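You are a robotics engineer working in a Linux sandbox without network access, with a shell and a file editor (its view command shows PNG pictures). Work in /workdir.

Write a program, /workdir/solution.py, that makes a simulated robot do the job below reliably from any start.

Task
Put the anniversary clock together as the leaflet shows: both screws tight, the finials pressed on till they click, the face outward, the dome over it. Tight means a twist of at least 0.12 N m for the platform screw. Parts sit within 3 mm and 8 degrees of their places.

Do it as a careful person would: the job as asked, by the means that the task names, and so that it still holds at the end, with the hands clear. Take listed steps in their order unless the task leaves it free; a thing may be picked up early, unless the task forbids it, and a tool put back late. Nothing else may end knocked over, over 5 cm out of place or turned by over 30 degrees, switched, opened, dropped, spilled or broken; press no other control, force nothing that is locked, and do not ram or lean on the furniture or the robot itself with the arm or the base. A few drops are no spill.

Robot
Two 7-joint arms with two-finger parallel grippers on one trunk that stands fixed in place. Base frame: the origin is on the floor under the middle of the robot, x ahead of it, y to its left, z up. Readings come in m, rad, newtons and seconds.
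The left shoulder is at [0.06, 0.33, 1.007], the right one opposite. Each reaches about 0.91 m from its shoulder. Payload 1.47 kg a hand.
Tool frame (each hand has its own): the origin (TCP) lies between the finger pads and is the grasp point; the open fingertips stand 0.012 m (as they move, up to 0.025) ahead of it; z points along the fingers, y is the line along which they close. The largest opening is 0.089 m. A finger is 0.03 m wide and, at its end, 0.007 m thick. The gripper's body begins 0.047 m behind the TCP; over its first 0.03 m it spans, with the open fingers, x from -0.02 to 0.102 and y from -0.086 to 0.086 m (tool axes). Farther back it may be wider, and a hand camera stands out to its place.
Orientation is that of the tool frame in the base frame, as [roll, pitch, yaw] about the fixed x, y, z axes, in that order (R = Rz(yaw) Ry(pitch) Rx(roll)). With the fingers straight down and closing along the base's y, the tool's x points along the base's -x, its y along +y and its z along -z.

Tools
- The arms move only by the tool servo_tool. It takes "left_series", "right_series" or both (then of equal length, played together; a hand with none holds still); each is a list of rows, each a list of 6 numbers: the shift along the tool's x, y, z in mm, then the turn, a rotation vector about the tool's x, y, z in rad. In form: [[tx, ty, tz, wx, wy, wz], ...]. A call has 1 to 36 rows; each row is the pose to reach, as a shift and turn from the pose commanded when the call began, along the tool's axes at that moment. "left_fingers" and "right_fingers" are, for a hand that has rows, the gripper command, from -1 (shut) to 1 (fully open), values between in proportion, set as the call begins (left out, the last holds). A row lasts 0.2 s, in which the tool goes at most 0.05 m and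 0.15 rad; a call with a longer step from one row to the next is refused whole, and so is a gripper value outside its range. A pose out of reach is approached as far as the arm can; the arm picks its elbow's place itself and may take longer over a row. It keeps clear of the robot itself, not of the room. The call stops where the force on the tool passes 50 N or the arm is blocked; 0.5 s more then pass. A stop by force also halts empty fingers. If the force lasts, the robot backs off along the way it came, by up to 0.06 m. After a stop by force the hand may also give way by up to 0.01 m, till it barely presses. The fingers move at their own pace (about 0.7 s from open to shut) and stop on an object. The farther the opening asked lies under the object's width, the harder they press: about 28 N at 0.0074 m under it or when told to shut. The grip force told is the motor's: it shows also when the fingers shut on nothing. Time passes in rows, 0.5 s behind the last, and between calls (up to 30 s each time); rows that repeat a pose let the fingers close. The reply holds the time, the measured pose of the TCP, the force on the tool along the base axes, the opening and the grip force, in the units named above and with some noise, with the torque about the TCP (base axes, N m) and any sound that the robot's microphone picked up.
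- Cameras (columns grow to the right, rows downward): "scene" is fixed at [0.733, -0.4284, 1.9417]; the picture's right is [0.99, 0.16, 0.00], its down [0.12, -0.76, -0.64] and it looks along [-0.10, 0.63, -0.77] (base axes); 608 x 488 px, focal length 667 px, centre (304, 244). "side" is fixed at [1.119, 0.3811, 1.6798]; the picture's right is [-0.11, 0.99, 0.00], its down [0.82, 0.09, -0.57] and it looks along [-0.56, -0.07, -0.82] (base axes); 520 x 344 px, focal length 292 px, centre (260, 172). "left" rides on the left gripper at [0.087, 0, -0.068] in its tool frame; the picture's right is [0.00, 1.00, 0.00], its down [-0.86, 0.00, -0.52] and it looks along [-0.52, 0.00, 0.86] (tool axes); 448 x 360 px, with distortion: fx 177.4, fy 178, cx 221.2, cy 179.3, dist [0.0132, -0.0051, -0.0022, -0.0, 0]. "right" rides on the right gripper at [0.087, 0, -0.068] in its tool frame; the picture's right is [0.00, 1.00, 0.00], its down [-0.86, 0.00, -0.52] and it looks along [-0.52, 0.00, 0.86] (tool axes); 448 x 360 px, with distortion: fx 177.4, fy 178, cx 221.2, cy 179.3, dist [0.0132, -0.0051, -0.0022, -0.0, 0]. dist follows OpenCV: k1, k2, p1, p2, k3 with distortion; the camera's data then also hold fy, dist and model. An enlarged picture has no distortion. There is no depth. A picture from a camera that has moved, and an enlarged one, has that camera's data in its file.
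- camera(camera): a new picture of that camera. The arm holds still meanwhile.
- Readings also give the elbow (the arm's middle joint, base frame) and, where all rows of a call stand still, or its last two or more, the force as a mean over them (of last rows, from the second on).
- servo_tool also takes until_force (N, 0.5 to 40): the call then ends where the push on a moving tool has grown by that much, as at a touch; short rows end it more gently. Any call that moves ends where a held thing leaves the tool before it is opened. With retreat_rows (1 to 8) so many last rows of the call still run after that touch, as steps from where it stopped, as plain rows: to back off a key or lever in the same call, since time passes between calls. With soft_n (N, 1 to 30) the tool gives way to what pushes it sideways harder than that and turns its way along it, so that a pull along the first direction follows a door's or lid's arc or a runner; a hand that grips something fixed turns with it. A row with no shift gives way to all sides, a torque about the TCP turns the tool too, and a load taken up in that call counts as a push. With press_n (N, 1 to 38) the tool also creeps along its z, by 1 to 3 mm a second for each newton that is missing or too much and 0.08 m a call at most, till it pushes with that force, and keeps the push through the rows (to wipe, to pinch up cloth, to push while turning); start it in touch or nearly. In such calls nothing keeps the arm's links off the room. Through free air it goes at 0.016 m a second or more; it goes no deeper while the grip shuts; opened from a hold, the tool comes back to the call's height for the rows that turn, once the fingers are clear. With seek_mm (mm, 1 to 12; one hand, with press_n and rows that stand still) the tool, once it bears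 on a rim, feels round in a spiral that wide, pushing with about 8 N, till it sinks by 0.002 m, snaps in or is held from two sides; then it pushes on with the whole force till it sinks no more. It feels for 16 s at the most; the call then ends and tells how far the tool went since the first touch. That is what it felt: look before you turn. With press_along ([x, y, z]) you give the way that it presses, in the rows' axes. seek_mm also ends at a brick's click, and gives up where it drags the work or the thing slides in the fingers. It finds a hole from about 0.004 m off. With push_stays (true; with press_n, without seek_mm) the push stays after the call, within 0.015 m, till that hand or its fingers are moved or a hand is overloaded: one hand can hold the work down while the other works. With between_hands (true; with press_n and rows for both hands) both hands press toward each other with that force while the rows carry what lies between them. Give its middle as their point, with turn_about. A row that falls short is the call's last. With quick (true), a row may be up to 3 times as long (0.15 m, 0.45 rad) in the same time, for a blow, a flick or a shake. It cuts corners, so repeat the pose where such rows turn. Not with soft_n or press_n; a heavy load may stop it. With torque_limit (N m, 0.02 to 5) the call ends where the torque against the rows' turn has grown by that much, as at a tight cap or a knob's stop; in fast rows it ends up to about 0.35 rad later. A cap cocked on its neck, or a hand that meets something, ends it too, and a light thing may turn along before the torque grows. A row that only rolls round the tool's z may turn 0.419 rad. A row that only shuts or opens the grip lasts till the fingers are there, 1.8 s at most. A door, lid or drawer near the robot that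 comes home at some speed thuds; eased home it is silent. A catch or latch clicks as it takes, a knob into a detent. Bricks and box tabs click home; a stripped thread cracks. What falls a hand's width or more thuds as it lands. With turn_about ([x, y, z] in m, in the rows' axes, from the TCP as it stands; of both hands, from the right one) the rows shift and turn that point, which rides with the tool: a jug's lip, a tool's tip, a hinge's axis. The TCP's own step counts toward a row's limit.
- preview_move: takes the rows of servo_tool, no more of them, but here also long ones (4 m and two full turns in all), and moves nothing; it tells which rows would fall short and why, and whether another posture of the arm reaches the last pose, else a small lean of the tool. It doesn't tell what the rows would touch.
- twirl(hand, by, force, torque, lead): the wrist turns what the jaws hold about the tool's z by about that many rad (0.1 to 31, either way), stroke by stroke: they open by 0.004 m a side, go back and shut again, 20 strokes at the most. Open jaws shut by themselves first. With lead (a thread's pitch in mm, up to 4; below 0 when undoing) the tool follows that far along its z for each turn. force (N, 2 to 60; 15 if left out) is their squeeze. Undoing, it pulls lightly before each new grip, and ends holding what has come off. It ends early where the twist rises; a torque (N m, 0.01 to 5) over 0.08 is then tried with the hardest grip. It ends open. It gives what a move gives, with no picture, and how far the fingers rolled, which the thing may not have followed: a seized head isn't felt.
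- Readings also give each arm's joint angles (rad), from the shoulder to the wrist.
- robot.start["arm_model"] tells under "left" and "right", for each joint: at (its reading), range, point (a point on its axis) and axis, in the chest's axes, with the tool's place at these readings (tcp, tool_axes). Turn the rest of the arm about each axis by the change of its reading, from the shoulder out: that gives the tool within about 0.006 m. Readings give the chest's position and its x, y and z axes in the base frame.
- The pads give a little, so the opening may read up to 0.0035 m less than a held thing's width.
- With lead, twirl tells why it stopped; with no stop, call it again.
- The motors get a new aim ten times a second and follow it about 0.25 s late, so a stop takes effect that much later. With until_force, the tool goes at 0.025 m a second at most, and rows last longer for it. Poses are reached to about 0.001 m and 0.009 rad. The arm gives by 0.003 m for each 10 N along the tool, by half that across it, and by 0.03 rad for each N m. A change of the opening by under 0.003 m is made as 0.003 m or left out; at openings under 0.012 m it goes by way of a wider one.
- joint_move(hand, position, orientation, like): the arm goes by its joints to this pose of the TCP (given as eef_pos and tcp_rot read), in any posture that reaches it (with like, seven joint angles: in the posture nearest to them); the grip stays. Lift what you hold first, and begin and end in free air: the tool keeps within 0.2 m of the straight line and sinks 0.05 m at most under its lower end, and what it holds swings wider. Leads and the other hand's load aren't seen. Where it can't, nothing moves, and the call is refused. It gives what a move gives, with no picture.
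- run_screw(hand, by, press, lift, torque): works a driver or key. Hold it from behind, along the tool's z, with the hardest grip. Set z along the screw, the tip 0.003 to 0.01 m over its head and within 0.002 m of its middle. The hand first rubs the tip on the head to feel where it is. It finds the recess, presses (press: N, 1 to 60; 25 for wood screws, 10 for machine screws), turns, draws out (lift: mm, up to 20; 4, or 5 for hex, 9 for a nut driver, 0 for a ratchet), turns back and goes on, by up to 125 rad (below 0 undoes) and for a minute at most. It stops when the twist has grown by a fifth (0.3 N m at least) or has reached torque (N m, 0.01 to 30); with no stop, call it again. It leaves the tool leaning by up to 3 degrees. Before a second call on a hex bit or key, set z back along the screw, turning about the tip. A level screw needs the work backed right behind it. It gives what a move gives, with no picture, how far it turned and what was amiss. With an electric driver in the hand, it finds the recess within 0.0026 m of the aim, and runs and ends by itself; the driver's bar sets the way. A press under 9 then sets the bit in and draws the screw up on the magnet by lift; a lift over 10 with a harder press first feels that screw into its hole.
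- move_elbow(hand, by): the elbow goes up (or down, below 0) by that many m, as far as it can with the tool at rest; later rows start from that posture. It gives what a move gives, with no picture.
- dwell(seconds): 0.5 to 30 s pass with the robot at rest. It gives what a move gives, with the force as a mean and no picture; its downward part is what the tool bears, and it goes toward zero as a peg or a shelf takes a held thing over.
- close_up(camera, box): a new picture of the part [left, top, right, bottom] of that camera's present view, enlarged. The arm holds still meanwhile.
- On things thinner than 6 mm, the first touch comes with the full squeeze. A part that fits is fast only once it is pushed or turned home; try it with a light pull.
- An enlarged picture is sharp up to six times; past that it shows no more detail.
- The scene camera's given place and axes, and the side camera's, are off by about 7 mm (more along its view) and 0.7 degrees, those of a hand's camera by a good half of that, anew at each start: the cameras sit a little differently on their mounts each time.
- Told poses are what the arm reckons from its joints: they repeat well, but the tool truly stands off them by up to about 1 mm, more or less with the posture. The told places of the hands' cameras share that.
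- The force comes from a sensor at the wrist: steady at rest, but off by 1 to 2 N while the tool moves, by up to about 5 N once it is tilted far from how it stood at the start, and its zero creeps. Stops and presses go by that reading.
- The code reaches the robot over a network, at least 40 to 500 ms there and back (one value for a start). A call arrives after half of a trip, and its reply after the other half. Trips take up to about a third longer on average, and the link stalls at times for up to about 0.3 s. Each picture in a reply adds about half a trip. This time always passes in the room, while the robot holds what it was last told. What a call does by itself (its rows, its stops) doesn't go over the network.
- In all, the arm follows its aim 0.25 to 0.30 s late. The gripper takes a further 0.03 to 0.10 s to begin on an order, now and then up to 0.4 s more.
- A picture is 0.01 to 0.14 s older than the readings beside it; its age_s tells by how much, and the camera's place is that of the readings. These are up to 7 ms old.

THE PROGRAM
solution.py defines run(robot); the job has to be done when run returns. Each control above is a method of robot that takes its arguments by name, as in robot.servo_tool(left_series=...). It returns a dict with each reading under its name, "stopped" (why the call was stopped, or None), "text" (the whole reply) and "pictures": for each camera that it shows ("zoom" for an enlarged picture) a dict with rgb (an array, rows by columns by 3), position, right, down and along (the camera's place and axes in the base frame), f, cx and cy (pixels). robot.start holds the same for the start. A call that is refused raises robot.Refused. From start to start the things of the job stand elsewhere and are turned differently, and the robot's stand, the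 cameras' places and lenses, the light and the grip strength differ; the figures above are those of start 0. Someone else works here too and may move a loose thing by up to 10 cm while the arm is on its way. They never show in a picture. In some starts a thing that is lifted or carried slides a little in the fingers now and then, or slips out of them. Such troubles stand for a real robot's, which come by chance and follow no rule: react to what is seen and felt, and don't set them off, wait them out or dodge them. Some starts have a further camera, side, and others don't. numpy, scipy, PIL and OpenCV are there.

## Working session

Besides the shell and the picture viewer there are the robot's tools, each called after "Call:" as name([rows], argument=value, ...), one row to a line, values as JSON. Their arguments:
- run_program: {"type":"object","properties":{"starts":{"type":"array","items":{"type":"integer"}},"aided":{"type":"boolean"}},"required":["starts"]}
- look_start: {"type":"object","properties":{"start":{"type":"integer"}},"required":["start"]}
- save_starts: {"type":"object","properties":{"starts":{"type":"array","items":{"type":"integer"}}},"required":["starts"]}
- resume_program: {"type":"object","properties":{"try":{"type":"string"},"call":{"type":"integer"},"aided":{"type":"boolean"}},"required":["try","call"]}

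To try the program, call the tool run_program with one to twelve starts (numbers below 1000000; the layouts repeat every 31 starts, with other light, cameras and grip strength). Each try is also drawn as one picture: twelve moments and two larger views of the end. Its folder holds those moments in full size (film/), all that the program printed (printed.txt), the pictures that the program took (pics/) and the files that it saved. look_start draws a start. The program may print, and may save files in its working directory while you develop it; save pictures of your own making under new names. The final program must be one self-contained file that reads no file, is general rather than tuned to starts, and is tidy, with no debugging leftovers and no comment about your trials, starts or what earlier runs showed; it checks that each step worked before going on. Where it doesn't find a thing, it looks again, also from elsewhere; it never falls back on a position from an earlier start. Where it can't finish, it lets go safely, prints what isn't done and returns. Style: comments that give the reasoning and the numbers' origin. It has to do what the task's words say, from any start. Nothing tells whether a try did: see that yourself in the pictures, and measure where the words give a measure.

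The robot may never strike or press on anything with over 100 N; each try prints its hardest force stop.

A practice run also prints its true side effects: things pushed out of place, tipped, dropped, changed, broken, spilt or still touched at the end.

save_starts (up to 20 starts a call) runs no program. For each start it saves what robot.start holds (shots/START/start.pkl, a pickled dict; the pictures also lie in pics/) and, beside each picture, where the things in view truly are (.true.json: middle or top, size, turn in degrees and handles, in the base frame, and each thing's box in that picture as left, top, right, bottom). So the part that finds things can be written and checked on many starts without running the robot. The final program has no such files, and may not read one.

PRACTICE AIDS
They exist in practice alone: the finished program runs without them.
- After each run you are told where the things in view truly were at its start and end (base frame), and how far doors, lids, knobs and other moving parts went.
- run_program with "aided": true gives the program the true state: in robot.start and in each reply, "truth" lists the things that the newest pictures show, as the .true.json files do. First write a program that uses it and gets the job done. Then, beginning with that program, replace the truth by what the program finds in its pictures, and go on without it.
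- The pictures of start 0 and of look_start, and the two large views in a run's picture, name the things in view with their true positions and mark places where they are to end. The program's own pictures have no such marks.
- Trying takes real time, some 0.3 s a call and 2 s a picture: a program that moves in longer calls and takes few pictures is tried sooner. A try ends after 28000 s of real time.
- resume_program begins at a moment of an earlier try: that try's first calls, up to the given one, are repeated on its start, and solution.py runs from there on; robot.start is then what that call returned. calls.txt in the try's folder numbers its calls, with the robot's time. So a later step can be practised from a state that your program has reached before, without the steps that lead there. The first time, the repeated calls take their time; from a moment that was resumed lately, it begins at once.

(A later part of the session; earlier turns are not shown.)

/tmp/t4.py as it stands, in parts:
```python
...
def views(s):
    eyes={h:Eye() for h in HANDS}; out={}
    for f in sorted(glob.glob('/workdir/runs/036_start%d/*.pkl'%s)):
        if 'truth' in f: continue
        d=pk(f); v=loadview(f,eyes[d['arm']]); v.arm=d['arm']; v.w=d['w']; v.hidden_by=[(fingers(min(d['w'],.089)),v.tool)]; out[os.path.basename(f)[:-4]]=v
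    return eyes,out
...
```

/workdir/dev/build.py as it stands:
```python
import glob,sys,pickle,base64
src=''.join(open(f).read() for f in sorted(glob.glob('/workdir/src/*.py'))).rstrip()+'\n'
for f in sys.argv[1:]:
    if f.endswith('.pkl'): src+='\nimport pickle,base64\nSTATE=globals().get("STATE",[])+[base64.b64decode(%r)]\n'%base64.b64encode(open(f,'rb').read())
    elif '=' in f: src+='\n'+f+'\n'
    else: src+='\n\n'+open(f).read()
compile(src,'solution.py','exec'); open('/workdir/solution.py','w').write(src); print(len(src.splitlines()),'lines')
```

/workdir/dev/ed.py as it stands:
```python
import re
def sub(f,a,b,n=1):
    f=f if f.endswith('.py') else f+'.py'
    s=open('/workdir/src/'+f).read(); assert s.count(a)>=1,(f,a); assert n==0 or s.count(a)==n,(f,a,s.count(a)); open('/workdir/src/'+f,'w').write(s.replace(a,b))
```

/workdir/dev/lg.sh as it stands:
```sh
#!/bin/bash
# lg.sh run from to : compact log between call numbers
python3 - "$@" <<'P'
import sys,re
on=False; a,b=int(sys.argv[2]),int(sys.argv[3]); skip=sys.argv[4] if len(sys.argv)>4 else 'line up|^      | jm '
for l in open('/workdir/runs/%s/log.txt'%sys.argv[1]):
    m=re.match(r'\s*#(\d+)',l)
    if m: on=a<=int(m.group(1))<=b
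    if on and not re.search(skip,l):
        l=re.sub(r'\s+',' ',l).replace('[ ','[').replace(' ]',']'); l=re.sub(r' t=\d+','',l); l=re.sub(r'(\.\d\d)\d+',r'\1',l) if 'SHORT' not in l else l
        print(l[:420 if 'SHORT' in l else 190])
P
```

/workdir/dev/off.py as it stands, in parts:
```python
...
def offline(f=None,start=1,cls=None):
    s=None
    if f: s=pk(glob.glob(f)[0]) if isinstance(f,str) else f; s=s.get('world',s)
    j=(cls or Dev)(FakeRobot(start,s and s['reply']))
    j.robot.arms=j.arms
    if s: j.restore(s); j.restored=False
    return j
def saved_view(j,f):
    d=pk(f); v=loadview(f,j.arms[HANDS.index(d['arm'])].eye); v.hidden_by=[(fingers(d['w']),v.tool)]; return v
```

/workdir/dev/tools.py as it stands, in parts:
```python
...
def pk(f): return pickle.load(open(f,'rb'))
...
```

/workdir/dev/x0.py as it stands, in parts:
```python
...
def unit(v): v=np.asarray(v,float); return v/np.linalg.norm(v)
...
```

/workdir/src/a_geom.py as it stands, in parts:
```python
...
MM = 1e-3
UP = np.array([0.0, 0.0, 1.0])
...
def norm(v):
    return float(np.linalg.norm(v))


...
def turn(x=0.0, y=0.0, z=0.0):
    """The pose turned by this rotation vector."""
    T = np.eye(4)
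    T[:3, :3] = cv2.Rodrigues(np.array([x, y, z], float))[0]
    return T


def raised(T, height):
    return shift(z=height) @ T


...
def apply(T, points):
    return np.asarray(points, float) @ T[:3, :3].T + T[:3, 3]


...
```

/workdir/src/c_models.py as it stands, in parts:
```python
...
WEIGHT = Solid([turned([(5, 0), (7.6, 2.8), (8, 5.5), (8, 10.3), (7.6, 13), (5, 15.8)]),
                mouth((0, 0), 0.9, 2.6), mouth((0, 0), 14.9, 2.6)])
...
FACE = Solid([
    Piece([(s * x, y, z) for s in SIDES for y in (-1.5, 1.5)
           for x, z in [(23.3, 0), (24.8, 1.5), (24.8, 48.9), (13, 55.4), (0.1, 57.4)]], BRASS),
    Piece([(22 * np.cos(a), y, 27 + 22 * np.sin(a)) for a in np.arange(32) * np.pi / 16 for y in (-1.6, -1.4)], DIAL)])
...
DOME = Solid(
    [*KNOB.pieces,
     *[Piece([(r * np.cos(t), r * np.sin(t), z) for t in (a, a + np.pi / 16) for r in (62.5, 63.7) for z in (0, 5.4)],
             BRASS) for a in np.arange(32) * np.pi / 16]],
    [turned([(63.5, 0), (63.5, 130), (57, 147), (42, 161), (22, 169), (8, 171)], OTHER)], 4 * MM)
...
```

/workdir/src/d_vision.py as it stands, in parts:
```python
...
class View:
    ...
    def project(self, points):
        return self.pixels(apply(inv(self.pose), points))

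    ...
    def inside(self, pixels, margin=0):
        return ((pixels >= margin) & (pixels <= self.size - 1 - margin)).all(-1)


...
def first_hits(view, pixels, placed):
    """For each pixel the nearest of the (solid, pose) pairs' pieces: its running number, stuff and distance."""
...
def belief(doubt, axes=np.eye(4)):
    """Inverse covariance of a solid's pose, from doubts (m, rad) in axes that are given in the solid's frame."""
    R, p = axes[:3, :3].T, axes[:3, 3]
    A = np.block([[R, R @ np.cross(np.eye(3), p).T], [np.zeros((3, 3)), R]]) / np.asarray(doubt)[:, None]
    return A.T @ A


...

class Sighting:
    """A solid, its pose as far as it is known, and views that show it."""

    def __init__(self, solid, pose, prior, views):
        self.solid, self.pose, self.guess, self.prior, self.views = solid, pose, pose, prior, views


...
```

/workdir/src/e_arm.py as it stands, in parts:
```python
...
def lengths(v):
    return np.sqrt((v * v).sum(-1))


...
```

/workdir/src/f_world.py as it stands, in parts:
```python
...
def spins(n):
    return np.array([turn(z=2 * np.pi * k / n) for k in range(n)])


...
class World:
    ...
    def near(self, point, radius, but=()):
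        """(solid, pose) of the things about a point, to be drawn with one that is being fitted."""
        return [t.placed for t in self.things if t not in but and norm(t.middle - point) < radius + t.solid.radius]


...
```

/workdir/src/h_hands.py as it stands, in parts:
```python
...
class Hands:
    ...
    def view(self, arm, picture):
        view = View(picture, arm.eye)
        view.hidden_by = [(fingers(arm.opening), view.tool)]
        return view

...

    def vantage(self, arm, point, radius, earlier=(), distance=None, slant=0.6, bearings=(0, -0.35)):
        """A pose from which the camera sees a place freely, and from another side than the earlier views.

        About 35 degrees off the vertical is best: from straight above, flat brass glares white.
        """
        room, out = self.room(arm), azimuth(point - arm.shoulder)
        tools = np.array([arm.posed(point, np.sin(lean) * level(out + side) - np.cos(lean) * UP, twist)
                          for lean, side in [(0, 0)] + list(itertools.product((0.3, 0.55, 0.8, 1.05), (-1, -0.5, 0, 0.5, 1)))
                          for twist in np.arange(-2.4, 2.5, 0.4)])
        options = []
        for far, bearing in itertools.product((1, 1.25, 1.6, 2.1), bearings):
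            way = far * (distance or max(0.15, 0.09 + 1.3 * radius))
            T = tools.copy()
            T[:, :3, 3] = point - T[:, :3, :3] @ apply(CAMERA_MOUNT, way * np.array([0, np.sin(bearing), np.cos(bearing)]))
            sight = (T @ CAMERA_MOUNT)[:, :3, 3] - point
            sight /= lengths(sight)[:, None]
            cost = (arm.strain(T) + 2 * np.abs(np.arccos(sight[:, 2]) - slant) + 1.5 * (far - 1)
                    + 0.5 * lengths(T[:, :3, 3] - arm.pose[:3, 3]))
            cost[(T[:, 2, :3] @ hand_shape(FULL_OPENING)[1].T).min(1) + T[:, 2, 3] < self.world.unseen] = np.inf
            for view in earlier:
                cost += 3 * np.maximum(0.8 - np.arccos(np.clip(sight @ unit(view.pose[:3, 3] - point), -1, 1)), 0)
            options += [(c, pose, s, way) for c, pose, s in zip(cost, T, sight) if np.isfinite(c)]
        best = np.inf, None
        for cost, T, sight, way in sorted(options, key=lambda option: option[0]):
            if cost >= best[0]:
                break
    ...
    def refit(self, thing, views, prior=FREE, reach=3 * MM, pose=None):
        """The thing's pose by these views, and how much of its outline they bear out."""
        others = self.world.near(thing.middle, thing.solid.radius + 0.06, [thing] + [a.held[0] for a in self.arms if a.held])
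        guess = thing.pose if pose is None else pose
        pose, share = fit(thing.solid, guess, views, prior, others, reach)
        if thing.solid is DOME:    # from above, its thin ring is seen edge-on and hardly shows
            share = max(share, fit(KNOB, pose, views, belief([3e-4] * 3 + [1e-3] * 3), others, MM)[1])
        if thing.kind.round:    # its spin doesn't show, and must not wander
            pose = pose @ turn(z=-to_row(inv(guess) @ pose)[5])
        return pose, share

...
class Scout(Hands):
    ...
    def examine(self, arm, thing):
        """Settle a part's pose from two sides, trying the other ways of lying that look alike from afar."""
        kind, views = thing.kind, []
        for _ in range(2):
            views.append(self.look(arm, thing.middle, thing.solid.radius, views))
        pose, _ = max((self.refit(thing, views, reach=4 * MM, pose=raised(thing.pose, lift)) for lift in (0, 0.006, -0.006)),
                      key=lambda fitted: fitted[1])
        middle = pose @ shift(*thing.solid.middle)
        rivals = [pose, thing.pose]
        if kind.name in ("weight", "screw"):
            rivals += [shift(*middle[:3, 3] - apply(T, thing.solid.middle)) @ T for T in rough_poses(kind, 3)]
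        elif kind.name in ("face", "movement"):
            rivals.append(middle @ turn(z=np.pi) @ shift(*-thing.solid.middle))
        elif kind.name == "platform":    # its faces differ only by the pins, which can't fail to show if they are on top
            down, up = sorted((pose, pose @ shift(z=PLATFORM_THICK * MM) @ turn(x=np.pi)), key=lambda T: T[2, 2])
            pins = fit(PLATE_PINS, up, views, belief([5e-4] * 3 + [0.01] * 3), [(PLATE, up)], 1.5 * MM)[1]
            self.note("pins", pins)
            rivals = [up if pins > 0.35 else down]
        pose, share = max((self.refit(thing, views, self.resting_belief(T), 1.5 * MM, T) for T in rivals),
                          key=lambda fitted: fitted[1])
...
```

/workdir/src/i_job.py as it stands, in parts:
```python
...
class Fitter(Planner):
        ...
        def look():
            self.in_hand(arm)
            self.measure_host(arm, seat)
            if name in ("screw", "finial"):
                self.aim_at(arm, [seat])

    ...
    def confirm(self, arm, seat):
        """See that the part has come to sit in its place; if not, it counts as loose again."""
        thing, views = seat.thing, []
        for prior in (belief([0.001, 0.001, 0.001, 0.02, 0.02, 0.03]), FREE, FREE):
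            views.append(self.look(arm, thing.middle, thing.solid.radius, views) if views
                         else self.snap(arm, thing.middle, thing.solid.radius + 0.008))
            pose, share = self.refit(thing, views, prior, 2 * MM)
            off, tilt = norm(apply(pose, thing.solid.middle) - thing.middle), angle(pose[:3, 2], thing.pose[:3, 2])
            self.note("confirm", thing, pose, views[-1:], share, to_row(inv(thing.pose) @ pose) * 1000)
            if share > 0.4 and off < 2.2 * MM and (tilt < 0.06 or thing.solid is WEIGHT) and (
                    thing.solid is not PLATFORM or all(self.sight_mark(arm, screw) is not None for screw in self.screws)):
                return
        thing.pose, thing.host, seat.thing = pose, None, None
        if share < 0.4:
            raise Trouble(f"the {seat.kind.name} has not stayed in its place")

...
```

View /tmp/a.png

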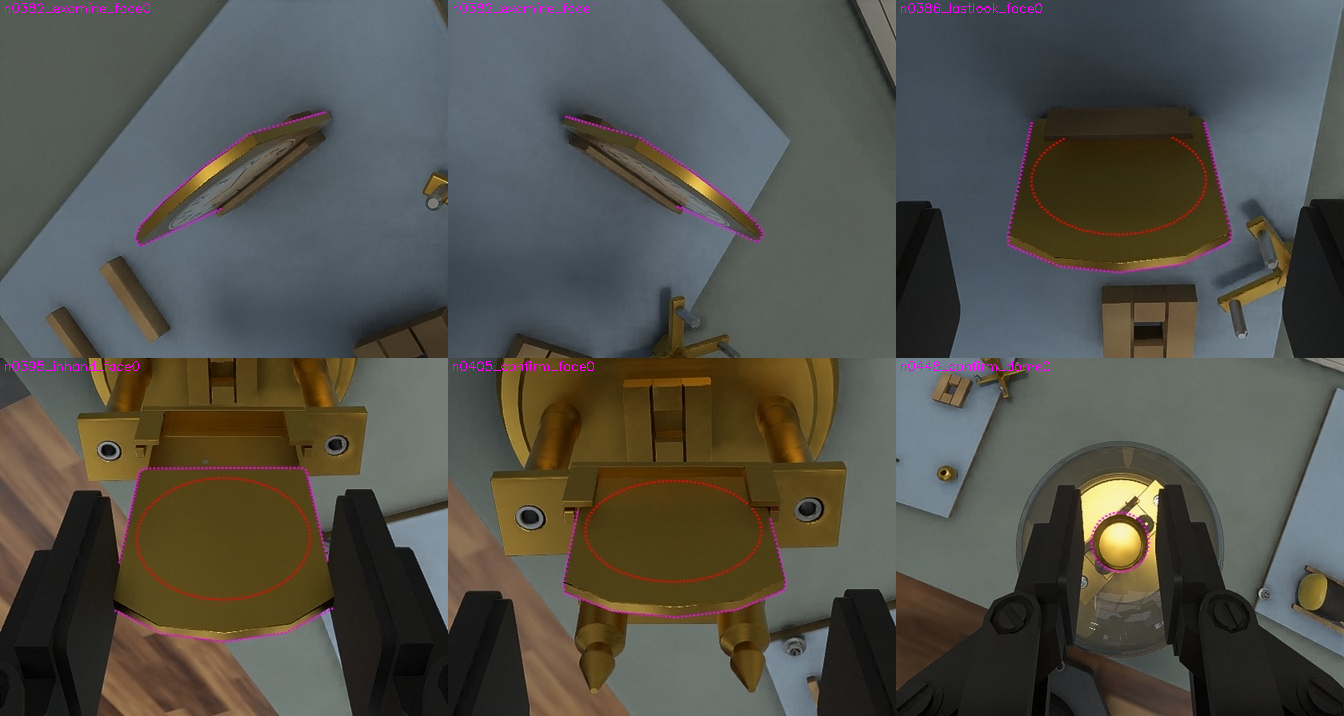

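```bash
cd /workdir; sed -n 1,150p src/d_vision.py
```

```text
# ---------------------------------------------------------------- pictures and fitting solids to them

class View:
    """An undistorted picture. told is the camera's pose as the robot gives it; eye.offset corrects it."""

    def __init__(self, picture, eye, hidden_by=()):
        self.eye, self.hidden_by = eye, list(hidden_by)
        self.f, self.centre = picture["f"], np.array([picture["cx"], picture["cy"]])
        self.told = frame(picture["position"], picture["along"], np.asarray(picture["right"], float))
        self.tool, self.rgb = self.told @ inv(CAMERA_MOUNT), picture["rgb"]
        self.size = np.array(self.rgb.shape[1::-1])
        self.smooth = cv2.GaussianBlur(self.rgb.astype(np.float32), (0, 0), 0.8)
        r, g, b = cv2.split(self.smooth)
        # Ratios, so that shade leaves the two hues alone; the constants keep near-black quiet.
        self.tones = cv2.merge([(g - b) / (g + b + 16), np.log(g + 16) / 4, (r - g) / (r + g + 16)])

    @property
    def pose(self):
        return self.told @ self.eye.offset

    def pixels(self, points):
        """Pixels of points that are given in the camera's frame."""
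        return self.centre + self.f * points[..., :2] / np.maximum(points[..., 2:], 1e-3)

    def project(self, points):
        return self.pixels(apply(inv(self.pose), points))

    def rays(self, pixels):
        d = np.c_[(np.atleast_2d(pixels) - self.centre) / self.f, np.ones(len(np.atleast_2d(pixels)))]
        return d / np.linalg.norm(d, axis=1, keepdims=True) @ self.pose[:3, :3].T

    def on_plane(self, pixels, z):
        rays, origin = self.rays(pixels), self.pose[:3, 3]
        return origin + rays * ((z - origin[2]) / np.minimum(rays[:, 2:], -1e-6))

    def inside(self, pixels, margin=0):
        return ((pixels >= margin) & (pixels <= self.size - 1 - margin)).all(-1)


class Eye:
    """How a camera truly sits on its mount, and how red the bare table looks to it."""

    def __init__(self):
        self.offset, self.table_red = np.eye(4), 0.0


def first_hits(view, pixels, placed):
    """For each pixel the nearest of the (solid, pose) pairs' pieces: its running number, stuff and distance."""
    rays, origin = view.rays(pixels), view.pose[:3, 3]
    depth, stuff = [np.full(len(rays), 1e3)], [NOTHING]
    for solid, T in placed:
        local_origin, local_rays = apply(inv(T), origin), rays @ T[:3, :3]
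        # A countersunk mouth lies a little inside its piece, and still shows.
        depth += [p.entry(local_origin, local_rays) - 2 * MM * (p.stuff == HOLE) for p in solid.pieces]
        stuff += [p.stuff for p in solid.pieces]
    nearest = np.argmin(depth, axis=0)
    return nearest - 1, np.array(stuff)[nearest], np.min(depth, axis=0)


def outline(view, solid, T, others, spacing):
    """Visible points on the borders of a solid's pieces: place, outward normal, stuff within and without."""
    to_camera = inv(view.pose) @ T
    places, normals, owners = [], [], []
    for k, piece in enumerate(solid.pieces):
        uv = view.pixels(apply(to_camera, piece.points))
        ring = cv2.convexHull(uv.astype(np.float32), returnPoints=False)[:, 0]
        after = np.roll(ring, -1)
        sides = uv[after] - uv[ring]
        lengths = np.maximum(np.hypot(*sides.T), 1e-9)
        ends = np.cumsum(lengths)
        s = np.linspace(0, ends[-1], int(np.clip(ends[-1] / spacing, 8, 400)), endpoint=False) + 0.5
        i = np.minimum(np.searchsorted(ends, s), len(ring) - 1)
        share = (1 - (ends[i] - s) / lengths[i])[:, None]
        places.append(piece.points[ring[i]] * (1 - share) + piece.points[after[i]] * share)
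        normals.append(sides[i, ::-1] * [1, -1] / lengths[i, None])
        owners.append(np.full(len(s), k))
    places, normals, owners = np.vstack(places), np.vstack(normals), np.concatenate(owners)
    uv = view.pixels(apply(to_camera, places))
    keep = view.inside(uv, 3)
    places, normals, owners, uv = places[keep], normals[keep], owners[keep], uv[keep]
    n = len(uv)
    piece, stuff, depth = first_hits(view, np.vstack([uv - normals, uv + 2 * normals]),
                                     [(solid, T), *others, *view.hidden_by])
    foreign_in_front = (piece[n:] >= len(solid.pieces)) & (depth[n:] < depth[:n] + 2 * MM)
    shows = (stuff[:n] != stuff[n:]) | (depth[n:] > depth[:n] + 6 * MM) & (piece[n:] >= len(solid.pieces))
    keep = (piece[:n] == owners) & shows & (stuff[:n] != OTHER) & ~foreign_in_front
    return places[keep], normals[keep], stuff[:n][keep], stuff[n:][keep]


def edge_strength(change, within, without):
    """How well each outward change of (yellow, light, red) suits a border between these stuffs."""
    yellow, light, red = change[..., 0], change[..., 1], change[..., 2]
    any_change = np.sqrt(yellow ** 2 + light ** 2 + red ** 2)
    within, without = within[:, None], without[:, None]
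    return np.select(
        [within == without, within == HOLE, without == HOLE, within == BRASS, within == BLACK, within == BLUE,
         without == BRASS, (within == WOOD) & (without == BLUE)],
        [any_change / 2, light, -light, -yellow, light, yellow, yellow, -yellow], any_change)


def changes_across(image, uv, normals, steps):
    """How the image changes along each normal at these steps (pixels), as a mean of three lanes."""
    steps = np.r_[steps[0] - 1, steps, steps[-1] + 1]
    profile = 0
    for aside in (-1.2, 0, 1.2):
        at = (uv + aside * normals[:, ::-1] * [1, -1])[:, None] + steps[:, None] * normals[:, None]
        profile = profile + cv2.remap(image, at.astype(np.float32), None, cv2.INTER_LINEAR,
                                      borderMode=cv2.BORDER_REPLICATE) / 3
    return profile[:, 2:] - profile[:, :-2]


def best_peak(strength, steps, merit):
    """Place (to a fraction of a step) and height of each row's peak of highest merit."""
    a, b, c = strength[:, :-2], strength[:, 1:-1], strength[:, 2:]
    merit = np.where((b >= a) & (b > c), merit[:, 1:-1], 0)
    i, k = np.arange(len(strength)), merit.argmax(1)
    a, b, c = a[i, k], b[i, k], c[i, k]
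    fine = np.clip(0.5 * (a - c) / np.minimum(a - 2 * b + c, -1e-9), -0.5, 0.5)
    return steps[1:-1][k] + fine, np.where(merit[i, k] > 0, b, 0)


def find_edges(view, uv, normals, within, without, reach):
    """Offset (pixels, along the normal) and strength of the likeliest edge within reach of each point."""
    steps = np.arange(-reach - 1, reach + 2.0)
    strength = edge_strength(changes_across(view.tones, uv, normals, steps), within, without)
    # Strong edges count alike (0.08 is a clear one), so that of two the nearer is taken.
    offset, strength = best_peak(strength, steps, np.tanh(strength / 0.08) * np.exp(-0.8 * (steps / reach) ** 2))
    # Ratios draw a blurred edge toward its dark side, so its exact place is taken from the plain
    # colours: for brass from the blue, of which brass has little in light and shade alike.
    steps = np.arange(-3.0, 4.0)
    change = changes_across(view.smooth, uv + offset[:, None] * normals, normals, steps)
    plain = np.where(((within == BRASS) & (without != BRASS))[:, None], change[..., 2], np.linalg.norm(change, axis=2))
    fine, height = best_peak(plain, steps, plain)
    return offset + np.where(height > 4, fine, 0), strength


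def edge_equations(view, T, border, reach):
    """Residuals, weights and their derivatives by the solid's pose and by the camera's offset."""
    places, normals, within, without = border
    to_camera = inv(view.pose) @ T
    P = apply(to_camera, places)
    uv = view.pixels(P)
    offset, strength = find_edges(view, uv, normals, within, without, reach)
    slope = np.c_[normals, -((uv - view.centre) * normals).sum(1) / view.f] * view.f / P[:, 2:]
    local = slope @ to_camera[:3, :3]
    weight = np.clip((strength - 0.012) / 0.04, 0, 1)
    return offset, weight, np.c_[local, np.cross(places, local)], -np.c_[slope, np.cross(P, slope)]


def pixels_per_metre(view, point):
```

```bash
cd /workdir; export OMP_NUM_THREADS=1 OPENBLAS_NUM_THREADS=1; python - <<'P'
exec(open('/workdir/dev/ed.py').read())
sub('d_vision','''class Sighting:''','''def dial_shows(view, T, others):
    """From 1 if the side of the face in view has the colour that it should have at this pose, to -1 if it has the other's."""
    facing = unit(view.pose[:3, 3] - apply(T, FACE.middle)) @ -T[:3, 1]
    disc = [(x, -1.5 * np.sign(facing), 27 + z) for x in range(-14, 15, 2) for z in range(-14, 15, 2)]
    pixels = view.project(apply(T, np.array(disc) * MM))
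    piece = first_hits(view, pixels, [(FACE, T), *others, *view.hidden_by])[0]
    pixels = pixels[view.inside(pixels) & (piece >= 0) & (piece < len(FACE.pieces))].astype(int)
    # Yellowness is about 0.05 on the white dial and 0.5 on brass.
    whiteness = np.clip((0.25 - view.tones[pixels[:, 1], pixels[:, 0], 0]) / 0.15, -1, 1)
    return facing * whiteness.sum() / len(disc)


class Sighting:''')
sub('h_hands','''        if thing.kind.round:    # its spin''','''        if thing.solid is FACE and sum(dial_shows(view, pose, others) for view in views) < -0.08:
            share = 0.0
        if thing.kind.round:    # its spin''')
sub('h_hands','''distance=None, slant=0.6, bearings=(0, -0.35)):''','''distance=None, slant=0.6, bearings=(0, -0.35), facing=UP):''')
sub('h_hands','''                    + 0.5 * lengths(T[:, :3, 3] - arm.pose[:3, 3]))''','''                    + 0.5 * lengths(T[:, :3, 3] - arm.pose[:3, 3]) + 8 * np.maximum(0.35 - np.abs(sight @ facing), 0))''')
sub('h_hands','''            views.append(self.look(arm, thing.middle, thing.solid.radius, views))
        pose, _ = max((self.refit(thing, views, reach=4 * MM, pose=raised(thing.pose, lift)) for lift in (0, 0.006, -0.006)),
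                      key=lambda fitted: fitted[1])
''','''            views.append(self.look(arm, thing.middle, thing.solid.radius, views,
                                   facing=thing.pose[:3, 1] if thing.solid is FACE else UP))
        turns = spins(2) if thing.solid is FACE else spins(1)
        pose, _ = max((self.refit(thing, views, reach=4 * MM, pose=raised(thing.pose @ spin, lift))
                       for lift in (0, 0.006, -0.006) for spin in turns), key=lambda fitted: fitted[1])
''')
sub('h_hands','''elif kind.name in ("face", "movement"):''','''elif kind.name == "movement":''')
sub('i_job','''            if share > 0.4 and off < 2.2 * MM and (tilt < 0.06 or thing.solid is WEIGHT) and (''','''            if thing.solid is DOME:    # its height hardly shows from above, but was felt
                off = norm((pose - thing.pose)[:2, 3])
            if share > 0.4 and off < 2.2 * MM and (tilt < 0.06 or thing.solid is WEIGHT) and (''')
P
cat > /tmp/r2.py <<'P'
exec(open('/workdir/dev/off.py').read())
for f in sorted(glob.glob('/workdir/runs/048_start0/n*face*.pkl')):
    j=offline(f,0); v=saved_view(j,f); d=pk(f); T=d['T']
    th=[p for p in j.world.parts if p.solid is FACE][0]; th.pose=T
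    o=j.world.near(th.middle,.1,[th])
    px=v.project(apply(T,np.array([(x,0,27) for x in(-10,0,10)])*MM)).astype(int)
    print(f[-30:],round(dial_shows(v,T,o),2),v.tones[px[:,1],px[:,0],0],j.refit(th,[v],belief([.001]*3+[.02]*3),2*MM)[1],j.refit(th,[v],belief([.001]*3+[.02]*3),2*MM,T@turn(z=np.pi))[1])
P
python /tmp/r2.py
```

```text
start0/n0382_examine_face0.pkl -0.15 [ 0.01 -0.    0.  ] 0.0 0.808695652173913
start0/n0382_examine_face1.pkl -0.12 [0.03 0.03 0.05] 0.0 0.6842105263157895
tart0/n0386_lastlook_face0.pkl -0.53 [0.35 0.35 0.37] 0.0 0.9278350515463918
_start0/n0395_inhand_face0.pkl -0.69 [0.42 0.42 0.41] 0.0 0.7272727272727273
start0/n0405_confirm_face0.pkl -0.58 [0.42 0.42 0.41] 0.0 0.7837837837837838
```

```bash
cd /workdir; export OMP_NUM_THREADS=1 OPENBLAS_NUM_THREADS=1; python - <<'P'
exec(open('/workdir/dev/ed.py').read())
sub('d_vision','''    # Yellowness is about 0.05 on the white dial and 0.5 on brass.
    whiteness = np.clip((0.25 - view.tones[pixels[:, 1], pixels[:, 0], 0]) / 0.15, -1, 1)''','''    # Yellowness is about 0 on the white dial and 0.4 on brass.
    whiteness = np.clip((0.2 - view.tones[pixels[:, 1], pixels[:, 0], 0]) / 0.12, -1, 1)''')
P
df -h /workdir | tail -1; du -sh runs; python dev/build.py dev/dbg.py KEEP=1 MAXT=8; (nohup python dev/t8.py 0 1 2 5 6 8 9 11 12 13 16 > /tmp/t8.out 2>&1 &)
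```

```text
/dev/vda        252G  5.4G   76G   7% /
3.9G	runs
2643 lines
```

Call:
run_program(starts=[3,4,7,2,16,12])

```text
start 3: the program ran to its end; ended at 1714 s after 1450 calls; force stops 0; side effects: none; picture: runs/049_start3/film.png
truly, at the start (base frame, m): clock base middle [0.602, 0.036, 0.788], turned 95.0 degrees; pendulum middle [0.716, 0.316, 0.778], turned -89.0 degrees; pendulum weight middle [0.628, 0.452, 0.756], turned 88.0 degrees; pendulum weight middle [0.536, 0.377, 0.748], turned -177.0 degrees; pendulum weight middle [0.643, 0.51, 0.756], turned 87.0 degrees; pendulum weight middle [0.621, 0.344, 0.756], turned 115.0 degrees; pillar middle [0.66, 0.48, 0.781], turned -90.0 degrees; pillar middle [0.66, 0.42, 0.781], turned -90.0 degrees; platform middle [0.762, 0.474, 0.764], turned 139.0 degrees; clock movement middle [0.731, -0.342, 0.769], turned -12.0 degrees; clock face middle [0.765, 0.315, 0.776], turned -90.0 degrees; clear dome middle [0.766, -0.178, 0.845], turned 151.0 degrees; platform screw middle [0.576, -0.088, 0.752], turned -141.0 degrees; platform screw middle [0.58, -0.312, 0.752], turned 108.0 degrees; finial middle [0.757, -0.297, 0.754], turned 97.0 degrees; finial middle [0.644, -0.245, 0.754], turned -58.0 degrees
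truly, at the end (base frame, m): clock base middle [0.602, 0.036, 0.788], turned 95.0 degrees; pendulum middle [0.602, 0.036, 0.797], turned -84.0 degrees; pendulum weight middle [0.62, 0.022, 0.784], turned -103.0 degrees; pendulum weight middle [0.589, 0.019, 0.784], turned -178.0 degrees; pendulum weight middle [0.585, 0.05, 0.784], turned 64.0 degrees; pendulum weight middle [0.616, 0.054, 0.784], turned 120.0 degrees; pillar middle [0.599, 0.078, 0.798], turned -129.0 degrees; pillar middle [0.606, -0.006, 0.798], turned 128.0 degrees; platform middle [0.768, 0.13, 0.746], turned 61.0 degrees; clock movement middle [0.731, -0.342, 0.769], turned -12.0 degrees; clock face middle [0.765, 0.315, 0.776], turned -90.0 degrees; clear dome middle [0.766, -0.178, 0.845], turned 151.0 degrees; platform screw middle [0.576, -0.088, 0.752], turned -141.0 degrees; platform screw middle [0.58, -0.312, 0.752], turned 108.0 degrees; finial middle [0.757, -0.297, 0.754], turned 97.0 degrees; finial middle [0.644, -0.245, 0.754], turned -58.0 degrees
While trying to fit the weight (2 to go): the part is nowhere to be seen.
While trying to fit the weight (2 to go): the weight is no longer where it was.
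While trying to fit the pillar (1 to go): the pillar slipped out of the left hand.
While trying to fit the platform (1 to go): the platform does not go onto its place.
While trying to fit the platform (1 to go): the platform slipped out of the left hand.
While trying to fit the platform (1 to go): no hand can take the platform as it lies.
While trying to fit the platform (1 to go): no hand can take the platform as it lies.
While trying to fit the platform (1 to go): no hand can take the platform as it lies.
Not done: fit the platform (1 to go); fit the screw (2 to go); tighten the screws; fit the movement (1 to go); fit the finial (2 to go); fit the face (1 to go); fit the dome (1 to go).
calls 1450 t 1714 real 2294

start 4: the program ran to its end; ended at 1876 s after 1519 calls; force stops 0; side effects: none; picture: runs/049_start4/film.png
truly, at the start (base frame, m): clock base middle [0.669, 0.175, 0.788], turned 78.0 degrees; pendulum middle [0.657, 0.439, 0.778], turned 103.0 degrees; pendulum weight middle [0.569, 0.639, 0.748], turned -36.0 degrees; pendulum weight middle [0.554, 0.465, 0.756], turned 30.0 degrees; pendulum weight middle [0.598, 0.596, 0.756], turned -27.0 degrees; pendulum weight middle [0.541, 0.43, 0.748], turned 111.0 degrees; pillar middle [0.66, 0.58, 0.781], turned -90.0 degrees; pillar middle [0.66, 0.52, 0.781], turned -90.0 degrees; platform middle [0.77, 0.559, 0.764], turned -81.0 degrees; clock movement middle [0.597, -0.233, 0.769], turned -84.0 degrees; clock face middle [0.765, 0.415, 0.776], turned -90.0 degrees; clear dome middle [0.77, -0.112, 0.845], turned -82.0 degrees; platform screw middle [0.671, -0.247, 0.752], turned -120.0 degrees; finial middle [0.596, -0.128, 0.754], turned -3.0 degrees; finial middle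 [0.653, -0.209, 0.754], turned 55.0 degrees; stubby screwdriver middle [0.555, -0.055, 0.764], turned -89.0 degrees
truly, at the end (base frame, m): clock base middle [0.668, 0.175, 0.788], turned 78.0 degrees; pendulum middle [0.668, 0.175, 0.797], turned 171.0 degrees; pendulum weight middle [0.686, 0.189, 0.784], turned -119.0 degrees; pendulum weight middle [0.655, 0.194, 0.784], turned -72.0 degrees; pendulum weight middle [0.681, 0.157, 0.784], turned -47.0 degrees; pendulum weight middle [0.65, 0.162, 0.784], turned 101.0 degrees; pillar middle [0.66, 0.134, 0.798], turned -133.0 degrees; pillar middle [0.677, 0.216, 0.798], turned -116.0 degrees; platform middle [0.668, 0.175, 0.837], turned 79.0 degrees; clock movement middle [0.598, -0.233, 0.769], turned -84.0 degrees; clock face middle [0.765, 0.415, 0.776], turned -90.0 degrees; clear dome middle [0.77, -0.112, 0.845], turned -82.0 degrees; platform screw middle [0.677, 0.216, 0.836], turned -32.0 degrees; finial middle [0.597, -0.13, 0.754], turned -91.0 degrees; finial middle [0.654, -0.21, 0.754], turned -32.0 degrees; stubby screwdriver middle [0.556, -0.046, 0.765], turned -94.0 degrees
While trying to fit the screw (2 to go): no hand can take the screw as it lies.
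While trying to tighten the screws: the driver's blade is not where it should be.
While trying to tighten the screws: the driver's blade is not where it should be.
While trying to tighten the screws: the driver's blade is not where it should be.
While trying to tighten the screws: the driver's blade is not where it should be.
While trying to tighten the screws: the driver's blade is not where it should be.
While trying to tighten the screws: the driver's blade is not where it should be.
While trying to tighten the screws: the driver's blade is not where it should be.
Not done: tighten the screws; fit the movement (1 to go); fit the finial (2 to go); fit the face (1 to go); fit the dome (1 to go).
calls 1519 t 1876 real 2699

start 7: the program ran to its end; ended at 30 s after 3 calls; force stops 0; side effects: none; picture: runs/049_start7/film.png
truly, at the start (base frame, m): clock base middle [0.654, 0.115, 0.788], turned -79.0 degrees; pendulum middle [0.676, 0.352, 0.779], turned 163.0 degrees; pendulum weight middle [0.524, 0.266, 0.748], turned 88.0 degrees; pendulum weight middle [0.625, 0.475, 0.756], turned 34.0 degrees; pendulum weight middle [0.553, 0.365, 0.756], turned 3.0 degrees; pendulum weight middle [0.541, 0.426, 0.748], turned -158.0 degrees; pillar middle [0.66, 0.48, 0.781], turned -90.0 degrees; pillar middle [0.66, 0.42, 0.781], turned -90.0 degrees; platform middle [0.808, 0.384, 0.754], turned -173.0 degrees; clock movement middle [0.655, -0.196, 0.769], turned 9.0 degrees; clock face middle [0.765, 0.315, 0.776], turned -90.0 degrees; clear dome middle [0.849, -0.274, 0.841], turned -4.0 degrees; platform screw middle [0.757, -0.149, 0.752], turned -94.0 degrees; platform screw middle [0.587, -0.105, 0.744], turned 34.0 degrees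; finial middle [0.696, -0.297, 0.754], turned -129.0 degrees; finial middle [0.591, -0.33, 0.754], turned 161.0 degrees
truly, at the end (base frame, m): clock base middle [0.654, 0.115, 0.788], turned -79.0 degrees; pendulum middle [0.676, 0.352, 0.779], turned 163.0 degrees; pendulum weight middle [0.524, 0.266, 0.748], turned 88.0 degrees; pendulum weight middle [0.625, 0.475, 0.756], turned 34.0 degrees; pendulum weight middle [0.553, 0.365, 0.756], turned 3.0 degrees; pendulum weight middle [0.541, 0.426, 0.748], turned -158.0 degrees; pillar middle [0.66, 0.48, 0.781], turned -90.0 degrees; pillar middle [0.66, 0.42, 0.781], turned -90.0 degrees; platform middle [0.808, 0.384, 0.754], turned -173.0 degrees; clock movement middle [0.655, -0.196, 0.769], turned 9.0 degrees; clock face middle [0.765, 0.315, 0.776], turned -90.0 degrees; clear dome middle [0.849, -0.274, 0.841], turned -4.0 degrees; platform screw middle [0.757, -0.149, 0.752], turned -94.0 degrees; platform screw middle [0.587, -0.105, 0.744], turned 34.0 degrees; finial middle [0.696, -0.297, 0.754], turned -129.0 degrees; finial middle [0.591, -0.33, 0.754], turned 161.0 degrees
While trying to fit the pendulum (1 to go): no free way for the hand.
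While trying to fit the pendulum (1 to go): no free way for the hand.
While trying to fit the pendulum (1 to go): no free way for the hand.
While trying to fit the pendulum (1 to go): no free way for the hand.
While trying to fit the pendulum (1 to go): no free way for the hand.
While trying to fit the pendulum (1 to go): no free way for the hand.
While trying to fit the pendulum (1 to go): no free way for the hand.
While trying to fit the pendulum (1 to go): no free way for the hand.
Not done: fit the pendulum (1 to go); fit the weight (4 to go); fit the pillar (2 to go); fit the platform (1 to go); fit the screw (2 to go); tighten the screws; fit the movement (1 to go); fit the finial (2 to go); fit the face (1 to go); fit the dome (1 to go).
calls 3 t 30 real 52

start 2: the program ran to its end; ended at 517 s after 535 calls; force stops 0; side effects: none; picture: runs/049_start2/film.png
truly, at the start (base frame, m): clock base middle [0.605, 0.125, 0.788], turned -167.0 degrees; pendulum middle [0.798, 0.242, 0.771], turned 49.0 degrees; pendulum weight middle [0.608, 0.402, 0.756], turned 30.0 degrees; pendulum weight middle [0.548, 0.302, 0.756], turned 14.0 degrees; pendulum weight middle [0.671, 0.522, 0.756], turned -28.0 degrees; pendulum weight middle [0.56, 0.435, 0.756], turned -85.0 degrees; pillar middle [0.681, 0.485, 0.781], turned -104.0 degrees; pillar middle [0.667, 0.427, 0.781], turned -104.0 degrees; platform middle [0.768, 0.385, 0.764], turned -160.0 degrees; clock movement middle [0.646, -0.249, 0.769], turned -172.0 degrees; clock face middle [0.744, 0.3, 0.776], turned -104.0 degrees; clear dome middle [0.786, -0.238, 0.845], turned -4.0 degrees; platform screw middle [0.689, -0.109, 0.752], turned 61.0 degrees; platform screw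 middle [0.579, -0.091, 0.744], turned 170.0 degrees; finial middle [0.664, -0.326, 0.754], turned 1.0 degrees; finial middle [0.596, -0.222, 0.754], turned 2.0 degrees
truly, at the end (base frame, m): clock base middle [0.605, 0.125, 0.788], turned -167.0 degrees; pendulum middle [0.798, 0.242, 0.771], turned 49.0 degrees; pendulum weight middle [0.608, 0.402, 0.756], turned 30.0 degrees; pendulum weight middle [0.548, 0.302, 0.756], turned 14.0 degrees; pendulum weight middle [0.671, 0.522, 0.756], turned -28.0 degrees; pendulum weight middle [0.56, 0.435, 0.756], turned -85.0 degrees; pillar middle [0.681, 0.485, 0.781], turned -104.0 degrees; pillar middle [0.667, 0.427, 0.781], turned -104.0 degrees; platform middle [0.768, 0.385, 0.764], turned -160.0 degrees; clock movement middle [0.646, -0.249, 0.769], turned -172.0 degrees; clock face middle [0.744, 0.3, 0.776], turned -104.0 degrees; clear dome middle [0.786, -0.238, 0.845], turned -4.0 degrees; platform screw middle [0.689, -0.109, 0.752], turned 61.0 degrees; platform screw middle [0.579, -0.091, 0.744], turned 170.0 degrees; finial middle [0.664, -0.326, 0.754], turned 1.0 degrees; finial middle [0.596, -0.222, 0.754], turned 2.0 degrees
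While trying to fit the pendulum (1 to go): no free way for the hand.
While trying to fit the pendulum (1 to go): no free way for the hand.
While trying to fit the pendulum (1 to go): no free way for the hand.
While trying to fit the pendulum (1 to go): no free way for the hand.
While trying to fit the pendulum (1 to go): no free way for the hand.
While trying to fit the pendulum (1 to go): no free way for the hand.
While trying to fit the pendulum (1 to go): no free way for the hand.
While trying to fit the pendulum (1 to go): no free way for the hand.
Not done: fit the pendulum (1 to go); fit the weight (4 to go); fit the pillar (2 to go); fit the platform (1 to go); fit the screw (2 to go); tighten the screws; fit the movement (1 to go); fit the finial (2 to go); fit the face (1 to go); fit the dome (1 to go).
calls 535 t 517 real 1334

start 16: the program ran to its end; ended at 1794 s after 1538 calls; force stops 0; side effects: none; picture: runs/049_start16/film.png
truly, at the start (base frame, m): clock base middle [0.671, 0.071, 0.788], turned -78.0 degrees; pendulum middle [0.787, 0.226, 0.771], turned -6.0 degrees; pendulum weight middle [0.605, 0.337, 0.756], turned 169.0 degrees; pendulum weight middle [0.648, 0.352, 0.756], turned -119.0 degrees; pendulum weight middle [0.574, 0.275, 0.756], turned -172.0 degrees; pendulum weight middle [0.615, 0.434, 0.756], turned 61.0 degrees; pillar middle [0.66, 0.48, 0.781], turned -90.0 degrees; pillar middle [0.66, 0.42, 0.781], turned -90.0 degrees; platform middle [0.781, 0.407, 0.763], turned -169.0 degrees; clock movement middle [0.771, -0.299, 0.769], turned -12.0 degrees; clock face middle [0.765, 0.315, 0.776], turned -90.0 degrees; clear dome middle [0.725, -0.185, 0.845], turned -90.0 degrees; platform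 screw middle [0.572, -0.362, 0.744], turned 34.0 degrees; finial middle [0.847, -0.218, 0.746], turned 89.0 degrees; finial middle [0.641, -0.253, 0.754], turned 38.0 degrees; stubby screwdriver middle [0.59, -0.16, 0.764], turned -90.0 degrees
truly, at the end (base frame, m): clock base middle [0.671, 0.071, 0.788], turned -78.0 degrees; pendulum middle [0.672, 0.071, 0.797], turned 12.0 degrees; pendulum weight middle [0.684, 0.09, 0.784], turned -179.0 degrees; pendulum weight middle [0.653, 0.084, 0.784], turned -115.0 degrees; pendulum weight middle [0.66, 0.052, 0.784], turned -155.0 degrees; pendulum weight middle [0.69, 0.059, 0.784], turned 64.0 degrees; pillar middle [0.681, 0.03, 0.798], turned -141.0 degrees; pillar middle [0.663, 0.112, 0.798], turned -117.0 degrees; platform middle [0.672, 0.071, 0.837], turned 102.0 degrees; clock movement middle [0.771, -0.299, 0.769], turned -12.0 degrees; clock face middle [0.765, 0.315, 0.776], turned -90.0 degrees; clear dome middle [0.725, -0.185, 0.845], turned -90.0 degrees; finial middle [0.847, -0.218, 0.746], turned 89.0 degrees; finial middle [0.64, -0.252, 0.754], turned 126.0 degrees; stubby screwdriver middle [0.59, -0.152, 0.764], turned -92.0 degrees; pendulum board middle [0.68, 0.39, 0.751], turned -90.0 degrees
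While trying to fit the screw (1 to go): no hand can take the screw as it lies.
While trying to fit the screw (1 to go): no hand can take the screw as it lies.
While trying to tighten the screws: the driver's blade is not where it should be.
While trying to tighten the screws: the driver's blade is not where it should be.
While trying to tighten the screws: the driver's blade is not where it should be.
While trying to tighten the screws: the driver's blade is not where it should be.
While trying to tighten the screws: the driver's blade is not where it should be.
While trying to tighten the screws: the driver's blade is not where it should be.
Not done: tighten the screws; fit the movement (1 to go); fit the finial (2 to go); fit the face (1 to go); fit the dome (1 to go).
calls 1538 t 1794 real 2724

start 12: the program ran to its end; ended at 1432 s after 1293 calls; force stops 0; side effects: none; picture: runs/049_start12/film.png
truly, at the start (base frame, m): clock base middle [0.656, 0.072, 0.788], turned 108.0 degrees; pendulum middle [0.666, 0.274, 0.779], turned 1.0 degrees; pendulum weight middle [0.563, 0.277, 0.756], turned 69.0 degrees; pendulum weight middle [0.687, 0.539, 0.748], turned 51.0 degrees; pendulum weight middle [0.537, 0.497, 0.748], turned -53.0 degrees; pendulum weight middle [0.65, 0.363, 0.756], turned 74.0 degrees; pillar middle [0.66, 0.48, 0.781], turned -90.0 degrees; pillar middle [0.66, 0.42, 0.781], turned -90.0 degrees; platform middle [0.813, 0.461, 0.757], turned -160.0 degrees; clock movement middle [0.67, -0.308, 0.769], turned 163.0 degrees; clock face middle [0.765, 0.315, 0.776], turned -90.0 degrees; clear dome middle [0.772, -0.165, 0.845], turned -166.0 degrees; platform screw middle [0.568, -0.073, 0.744], turned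 -169.0 degrees; platform screw middle [0.667, -0.076, 0.744], turned -32.0 degrees; finial middle [0.671, -0.24, 0.754], turned 60.0 degrees; finial middle [0.74, -0.3, 0.754], turned -100.0 degrees
truly, at the end (base frame, m): clock base middle [0.655, 0.072, 0.788], turned 108.0 degrees; pendulum middle [0.655, 0.072, 0.797], turned 110.0 degrees; pendulum weight middle [0.664, 0.092, 0.784], turned 85.0 degrees; pendulum weight middle [0.635, 0.081, 0.784], turned 142.0 degrees; pendulum weight middle [0.645, 0.051, 0.784], turned -44.0 degrees; pendulum weight middle [0.676, 0.062, 0.784], turned 128.0 degrees; pillar middle [0.669, 0.032, 0.798], turned -130.0 degrees; pillar middle [0.643, 0.112, 0.798], turned -132.0 degrees; platform middle [0.812, 0.467, 0.753], turned -131.0 degrees; clock movement middle [0.67, -0.308, 0.769], turned 163.0 degrees; clock face middle [0.765, 0.315, 0.776], turned -90.0 degrees; clear dome middle [0.772, -0.165, 0.845], turned -166.0 degrees; platform screw middle [0.568, -0.073, 0.744], turned -169.0 degrees; platform screw middle [0.667, -0.076, 0.744], turned -32.0 degrees; finial middle [0.671, -0.24, 0.754], turned 60.0 degrees; finial middle [0.74, -0.3, 0.754], turned -100.0 degrees
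While trying to fit the pendulum (1 to go): the pendulum is no longer where it was.
While trying to fit the platform (1 to go): the platform does not go onto its place.
While trying to fit the platform (1 to go): no hand can take the platform as it lies.
While trying to fit the platform (1 to go): no hand can take the platform as it lies.
While trying to fit the platform (1 to go): no hand can take the platform as it lies.
While trying to fit the platform (1 to go): no hand can take the platform as it lies.
While trying to fit the platform (1 to go): no hand can take the platform as it lies.
While trying to fit the platform (1 to go): no hand can take the platform as it lies.
Not done: fit the platform (1 to go); fit the screw (2 to go); tighten the screws; fit the movement (1 to go); fit the finial (2 to go); fit the face (1 to go); fit the dome (1 to go).
calls 1293 t 1432 real 1953
```

```bash
cd /workdir; cat /tmp/t8.out | cut -c1-420; for s in 7 2; do grep -m2 TROUBLE runs/049_start$s/log.txt; done; head -8 runs/049_start7/log.txt; dev/lg.sh 049_start2 60 135 '^      '
```

```text
0: platfo l5.9(t8>0 h0 [394. 879.]) screw l9.3(t180>76 h20 [647. 317.]) screw l5.9(t46>0 h0 [622. 405.]) scre l3.5 drv l3.0 fini l3.5  83s
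1: platfo l9.5(t13>0 h0 [604. 181.]) **tighten the screws: no hand can take the screwdriver as it lies** finial r8.9(t90>90 h0 [580. 150.]) dome r2.0(t0>0 h0 [ 724. -429.]) finial r7.8(t91>90 h0 [ 667. -143.])  159s
2: screw l8.9(t180>76 h14 [626. 369.]) drv l2.3 finial r6.6(t91>90 h0 [634.  -9.]) fini r4.5 finial r6.5(t90>90 h0 [634.  -9.]) finial l5.2(t90>90 h0 [671. 417.]) finial l5.0(t90>90 h0 [671. 409.]) fini l3.3  139s
5: plat l3.8 screw l5.9(t0>0 h0 [679. 225.]) screw r4.3(t0>0 h0 [564. -37.]) drv l2.2 finial r7.4(t90>90 h0 [579. -31.]) dome l3.2(t0>0 h0 [610. 607.]) finial r6.1(t90>90 h0 [577. -35.]) fini r3.1  159s
6: scre l3.2 screw r4.2(t0>0 h0 [566. -41.]) drv l2.2 dome r2.3(t0>0 h0 [ 794. -439.]) fini r3.0 finial r8.6(t91>90 h0 [601. -47.]) fini l3.0  117s
8: platfo l6.7(t0>0 h0 [663. 421.]) screw r10.0(t180>180 h0 [565. -41.]) screw l8.9(t180>76 h14 [636. 355.]) drv l2.2 dome r3.1(t0>0 h0 [783.  -8.]) finial r5.8(t90>90 h0 [617. -42.]) finial r5.8(t90>90 h0 [579. -59.]) fini r3.1  129s
9: weight l6.1(t89>90 h0 [588. -32.]) weig r3.3 platfo l8.7(t0>0 h0 [655. 461.]) screw r10.0(t180>180 h0 [567. -41.]) screw l8.9(t180>76 h14 [638. 355.]) drv l2.2 finial r6.4(t91>90 h0 [581. -39.]) fini r3.1 dome r2.0(t0>0 h0 [ 654. -429.]) finial r6.3(t91>90 h0 [591. -39.]) fini r3.1  166s
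11: weight l6.7(t89>90 h0 [585. -35.]) screw r9.7(t180>76 h14 [ 632. -222.]) dome l2.8(t0>0 h0 [758. 590.]) screw r5.7(t46>0 h0 [ 665. -144.]) **tighten the screws: no hand can take the screwdriver as it lies** finial r7.7(t91>90 h0 [ 653. -117.]) fini r3.2 fini r3.0  224s
12: screw r4.5(t0>0 h0 [557. -21.]) drv l2.3 finial r6.0(t91>90 h0 [579. -42.]) finial r6.4(t90>90 h0 [581.   1.]) fini r3.1 fini r3.3  113s
13: platfo l8.5(t0>0 h0 [609. 523.]) screwd l1.7(t82>83 h0 [633. 610.]) scre l3.3 screw l6.5(t44>0 h0 [571. 382.]) drv l2.6 fini l4.1 dome l1.1(t0>0 h0 [364. 917.]) finial l11.5(t91>90 h0 [723. 305.]) fini l3.2 screwd l1.3(t83>82 h-1 [633. 200.])  106s
16: screw l7.8(t46>0 h0 [636. 360.]) screw r4.9(t0>0 h0 [567. -40.]) drv l2.2 dome r2.1(t0>0 h0 [ 725. -438.]) finial r7.0(t90>90 h0 [582. -35.]) fini l3.0  102s
TROUBLE no free way for the hand ['work', 'survey', 'survey', 'overview', 'travel', 'park', 'cross_over', 'route']
TROUBLE no free way for the hand ['work', 'survey', 'survey', 'overview', 'travel', 'park', 'cross_over', 'route']
TROUBLE no free way for the hand ['work', 'bring', 'take', 'examine', 'look', 'travel', 'cross_over', 'route']
TROUBLE no free way for the hand ['work', 'bring', 'take', 'examine', 'look', 'travel', 'cross_over', 'route']
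#0 t=0 step fit the pendulum (1 to go)
TROUBLE no free way for the hand ['work', 'survey', 'survey', 'overview', 'travel', 'park', 'cross_over', 'route']
#0 t=0 step fit the pendulum (1 to go)
TROUBLE no free way for the hand ['work', 'survey', 'survey', 'overview', 'travel', 'park', 'cross_over', 'route']
#0 t=0 step fit the pendulum (1 to go)
TROUBLE no free way for the hand ['work', 'survey', 'survey', 'overview', 'travel', 'park', 'cross_over', 'route']
#0 t=0 step fit the pendulum (1 to go)
TROUBLE no free way for the hand ['work', 'survey', 'survey', 'overview', 'travel', 'park', 'cross_over', 'route']
 #73 jm left dt 2.3 dq 1.00 dp 0.40 miss 0.02 0.6 [-0.2 -0.2 -0. 1.9 0. 1.4 -0.] 
 #75 jm right dt 2.3 dq 0.62 dp 0.18 miss 0.02 0.6 [-0. 0.3 0.1 1.5 0.2 1.2 0.6] 
 #92 jm right dt 2.9 dq 1.61 dp 0.15 miss 0.06 0.3 [0.5 0.2 -0.1 1.6 -0.2 1.1 -1.] 
#108 survey table 0.73 
 #109 jm right dt 29.8 dq 0.99 dp 0.24 miss 0.06 0.3 [0. -0.2 0. 1.9 -0. 1.4 0.] 
 #111 jm left dt 1.7 dq 0.68 dp 0.34 miss 0.02 0.7 [-0.1 0.4 0.3 2. 0.7 0.7 -0.5] 
 #116 jm left dt 2.3 dq 1.27 dp 0.09 miss 0.04 1.0 [0.8 0.3 -0.3 2. -0.6 0.8 0.5] 
 #120 jm left dt 1.7 dq 0.59 dp 0.05 miss 0.05 0.2 [1.4 0.3 -0.8 2.2 -0.3 0.5 0.7] 
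 #121 jm left dt 1.3 dq 0.40 dp 0.02 miss 0.01 0.3 [1.8 0.4 -1.2 2.4 -0.1 0.3 0.8] 
 #122 jm left dt 1.3 dq 0.42 dp 0.02 miss 0.01 0.6 [2. 0.7 -1.3 2.6 0.1 -0.2 1.1] 
#125 base turn bit [605. 124.7 800.1] tilt 0.0 0.82 [-0.38 -0.51 -0.35 -1.64 4.33 -2.06] 
#125 plan pendulum left 0.01 left 0.54 direct [-11.65 0. 61.41 1620.22 2424.83 213.31] 
TROUBLE no free way for the hand ['work', 'bring', 'take', 'examine', 'look', 'travel', 'cross_over', 'route'] 
#127 step fit the pendulum (1 to go) 
 #129 jm left dt 2.1 dq 1.15 dp 0.04 miss 0.09 0.3 [1.4 0.3 -1.2 0.7 0.1 2. -0.2] 
 #130 jm left dt 2.1 dq 1.10 dp 0.04 miss 0.01 0.7 [0.7 -0.1 -0. 1.1 -0.2 1.9 -0.7] 
```

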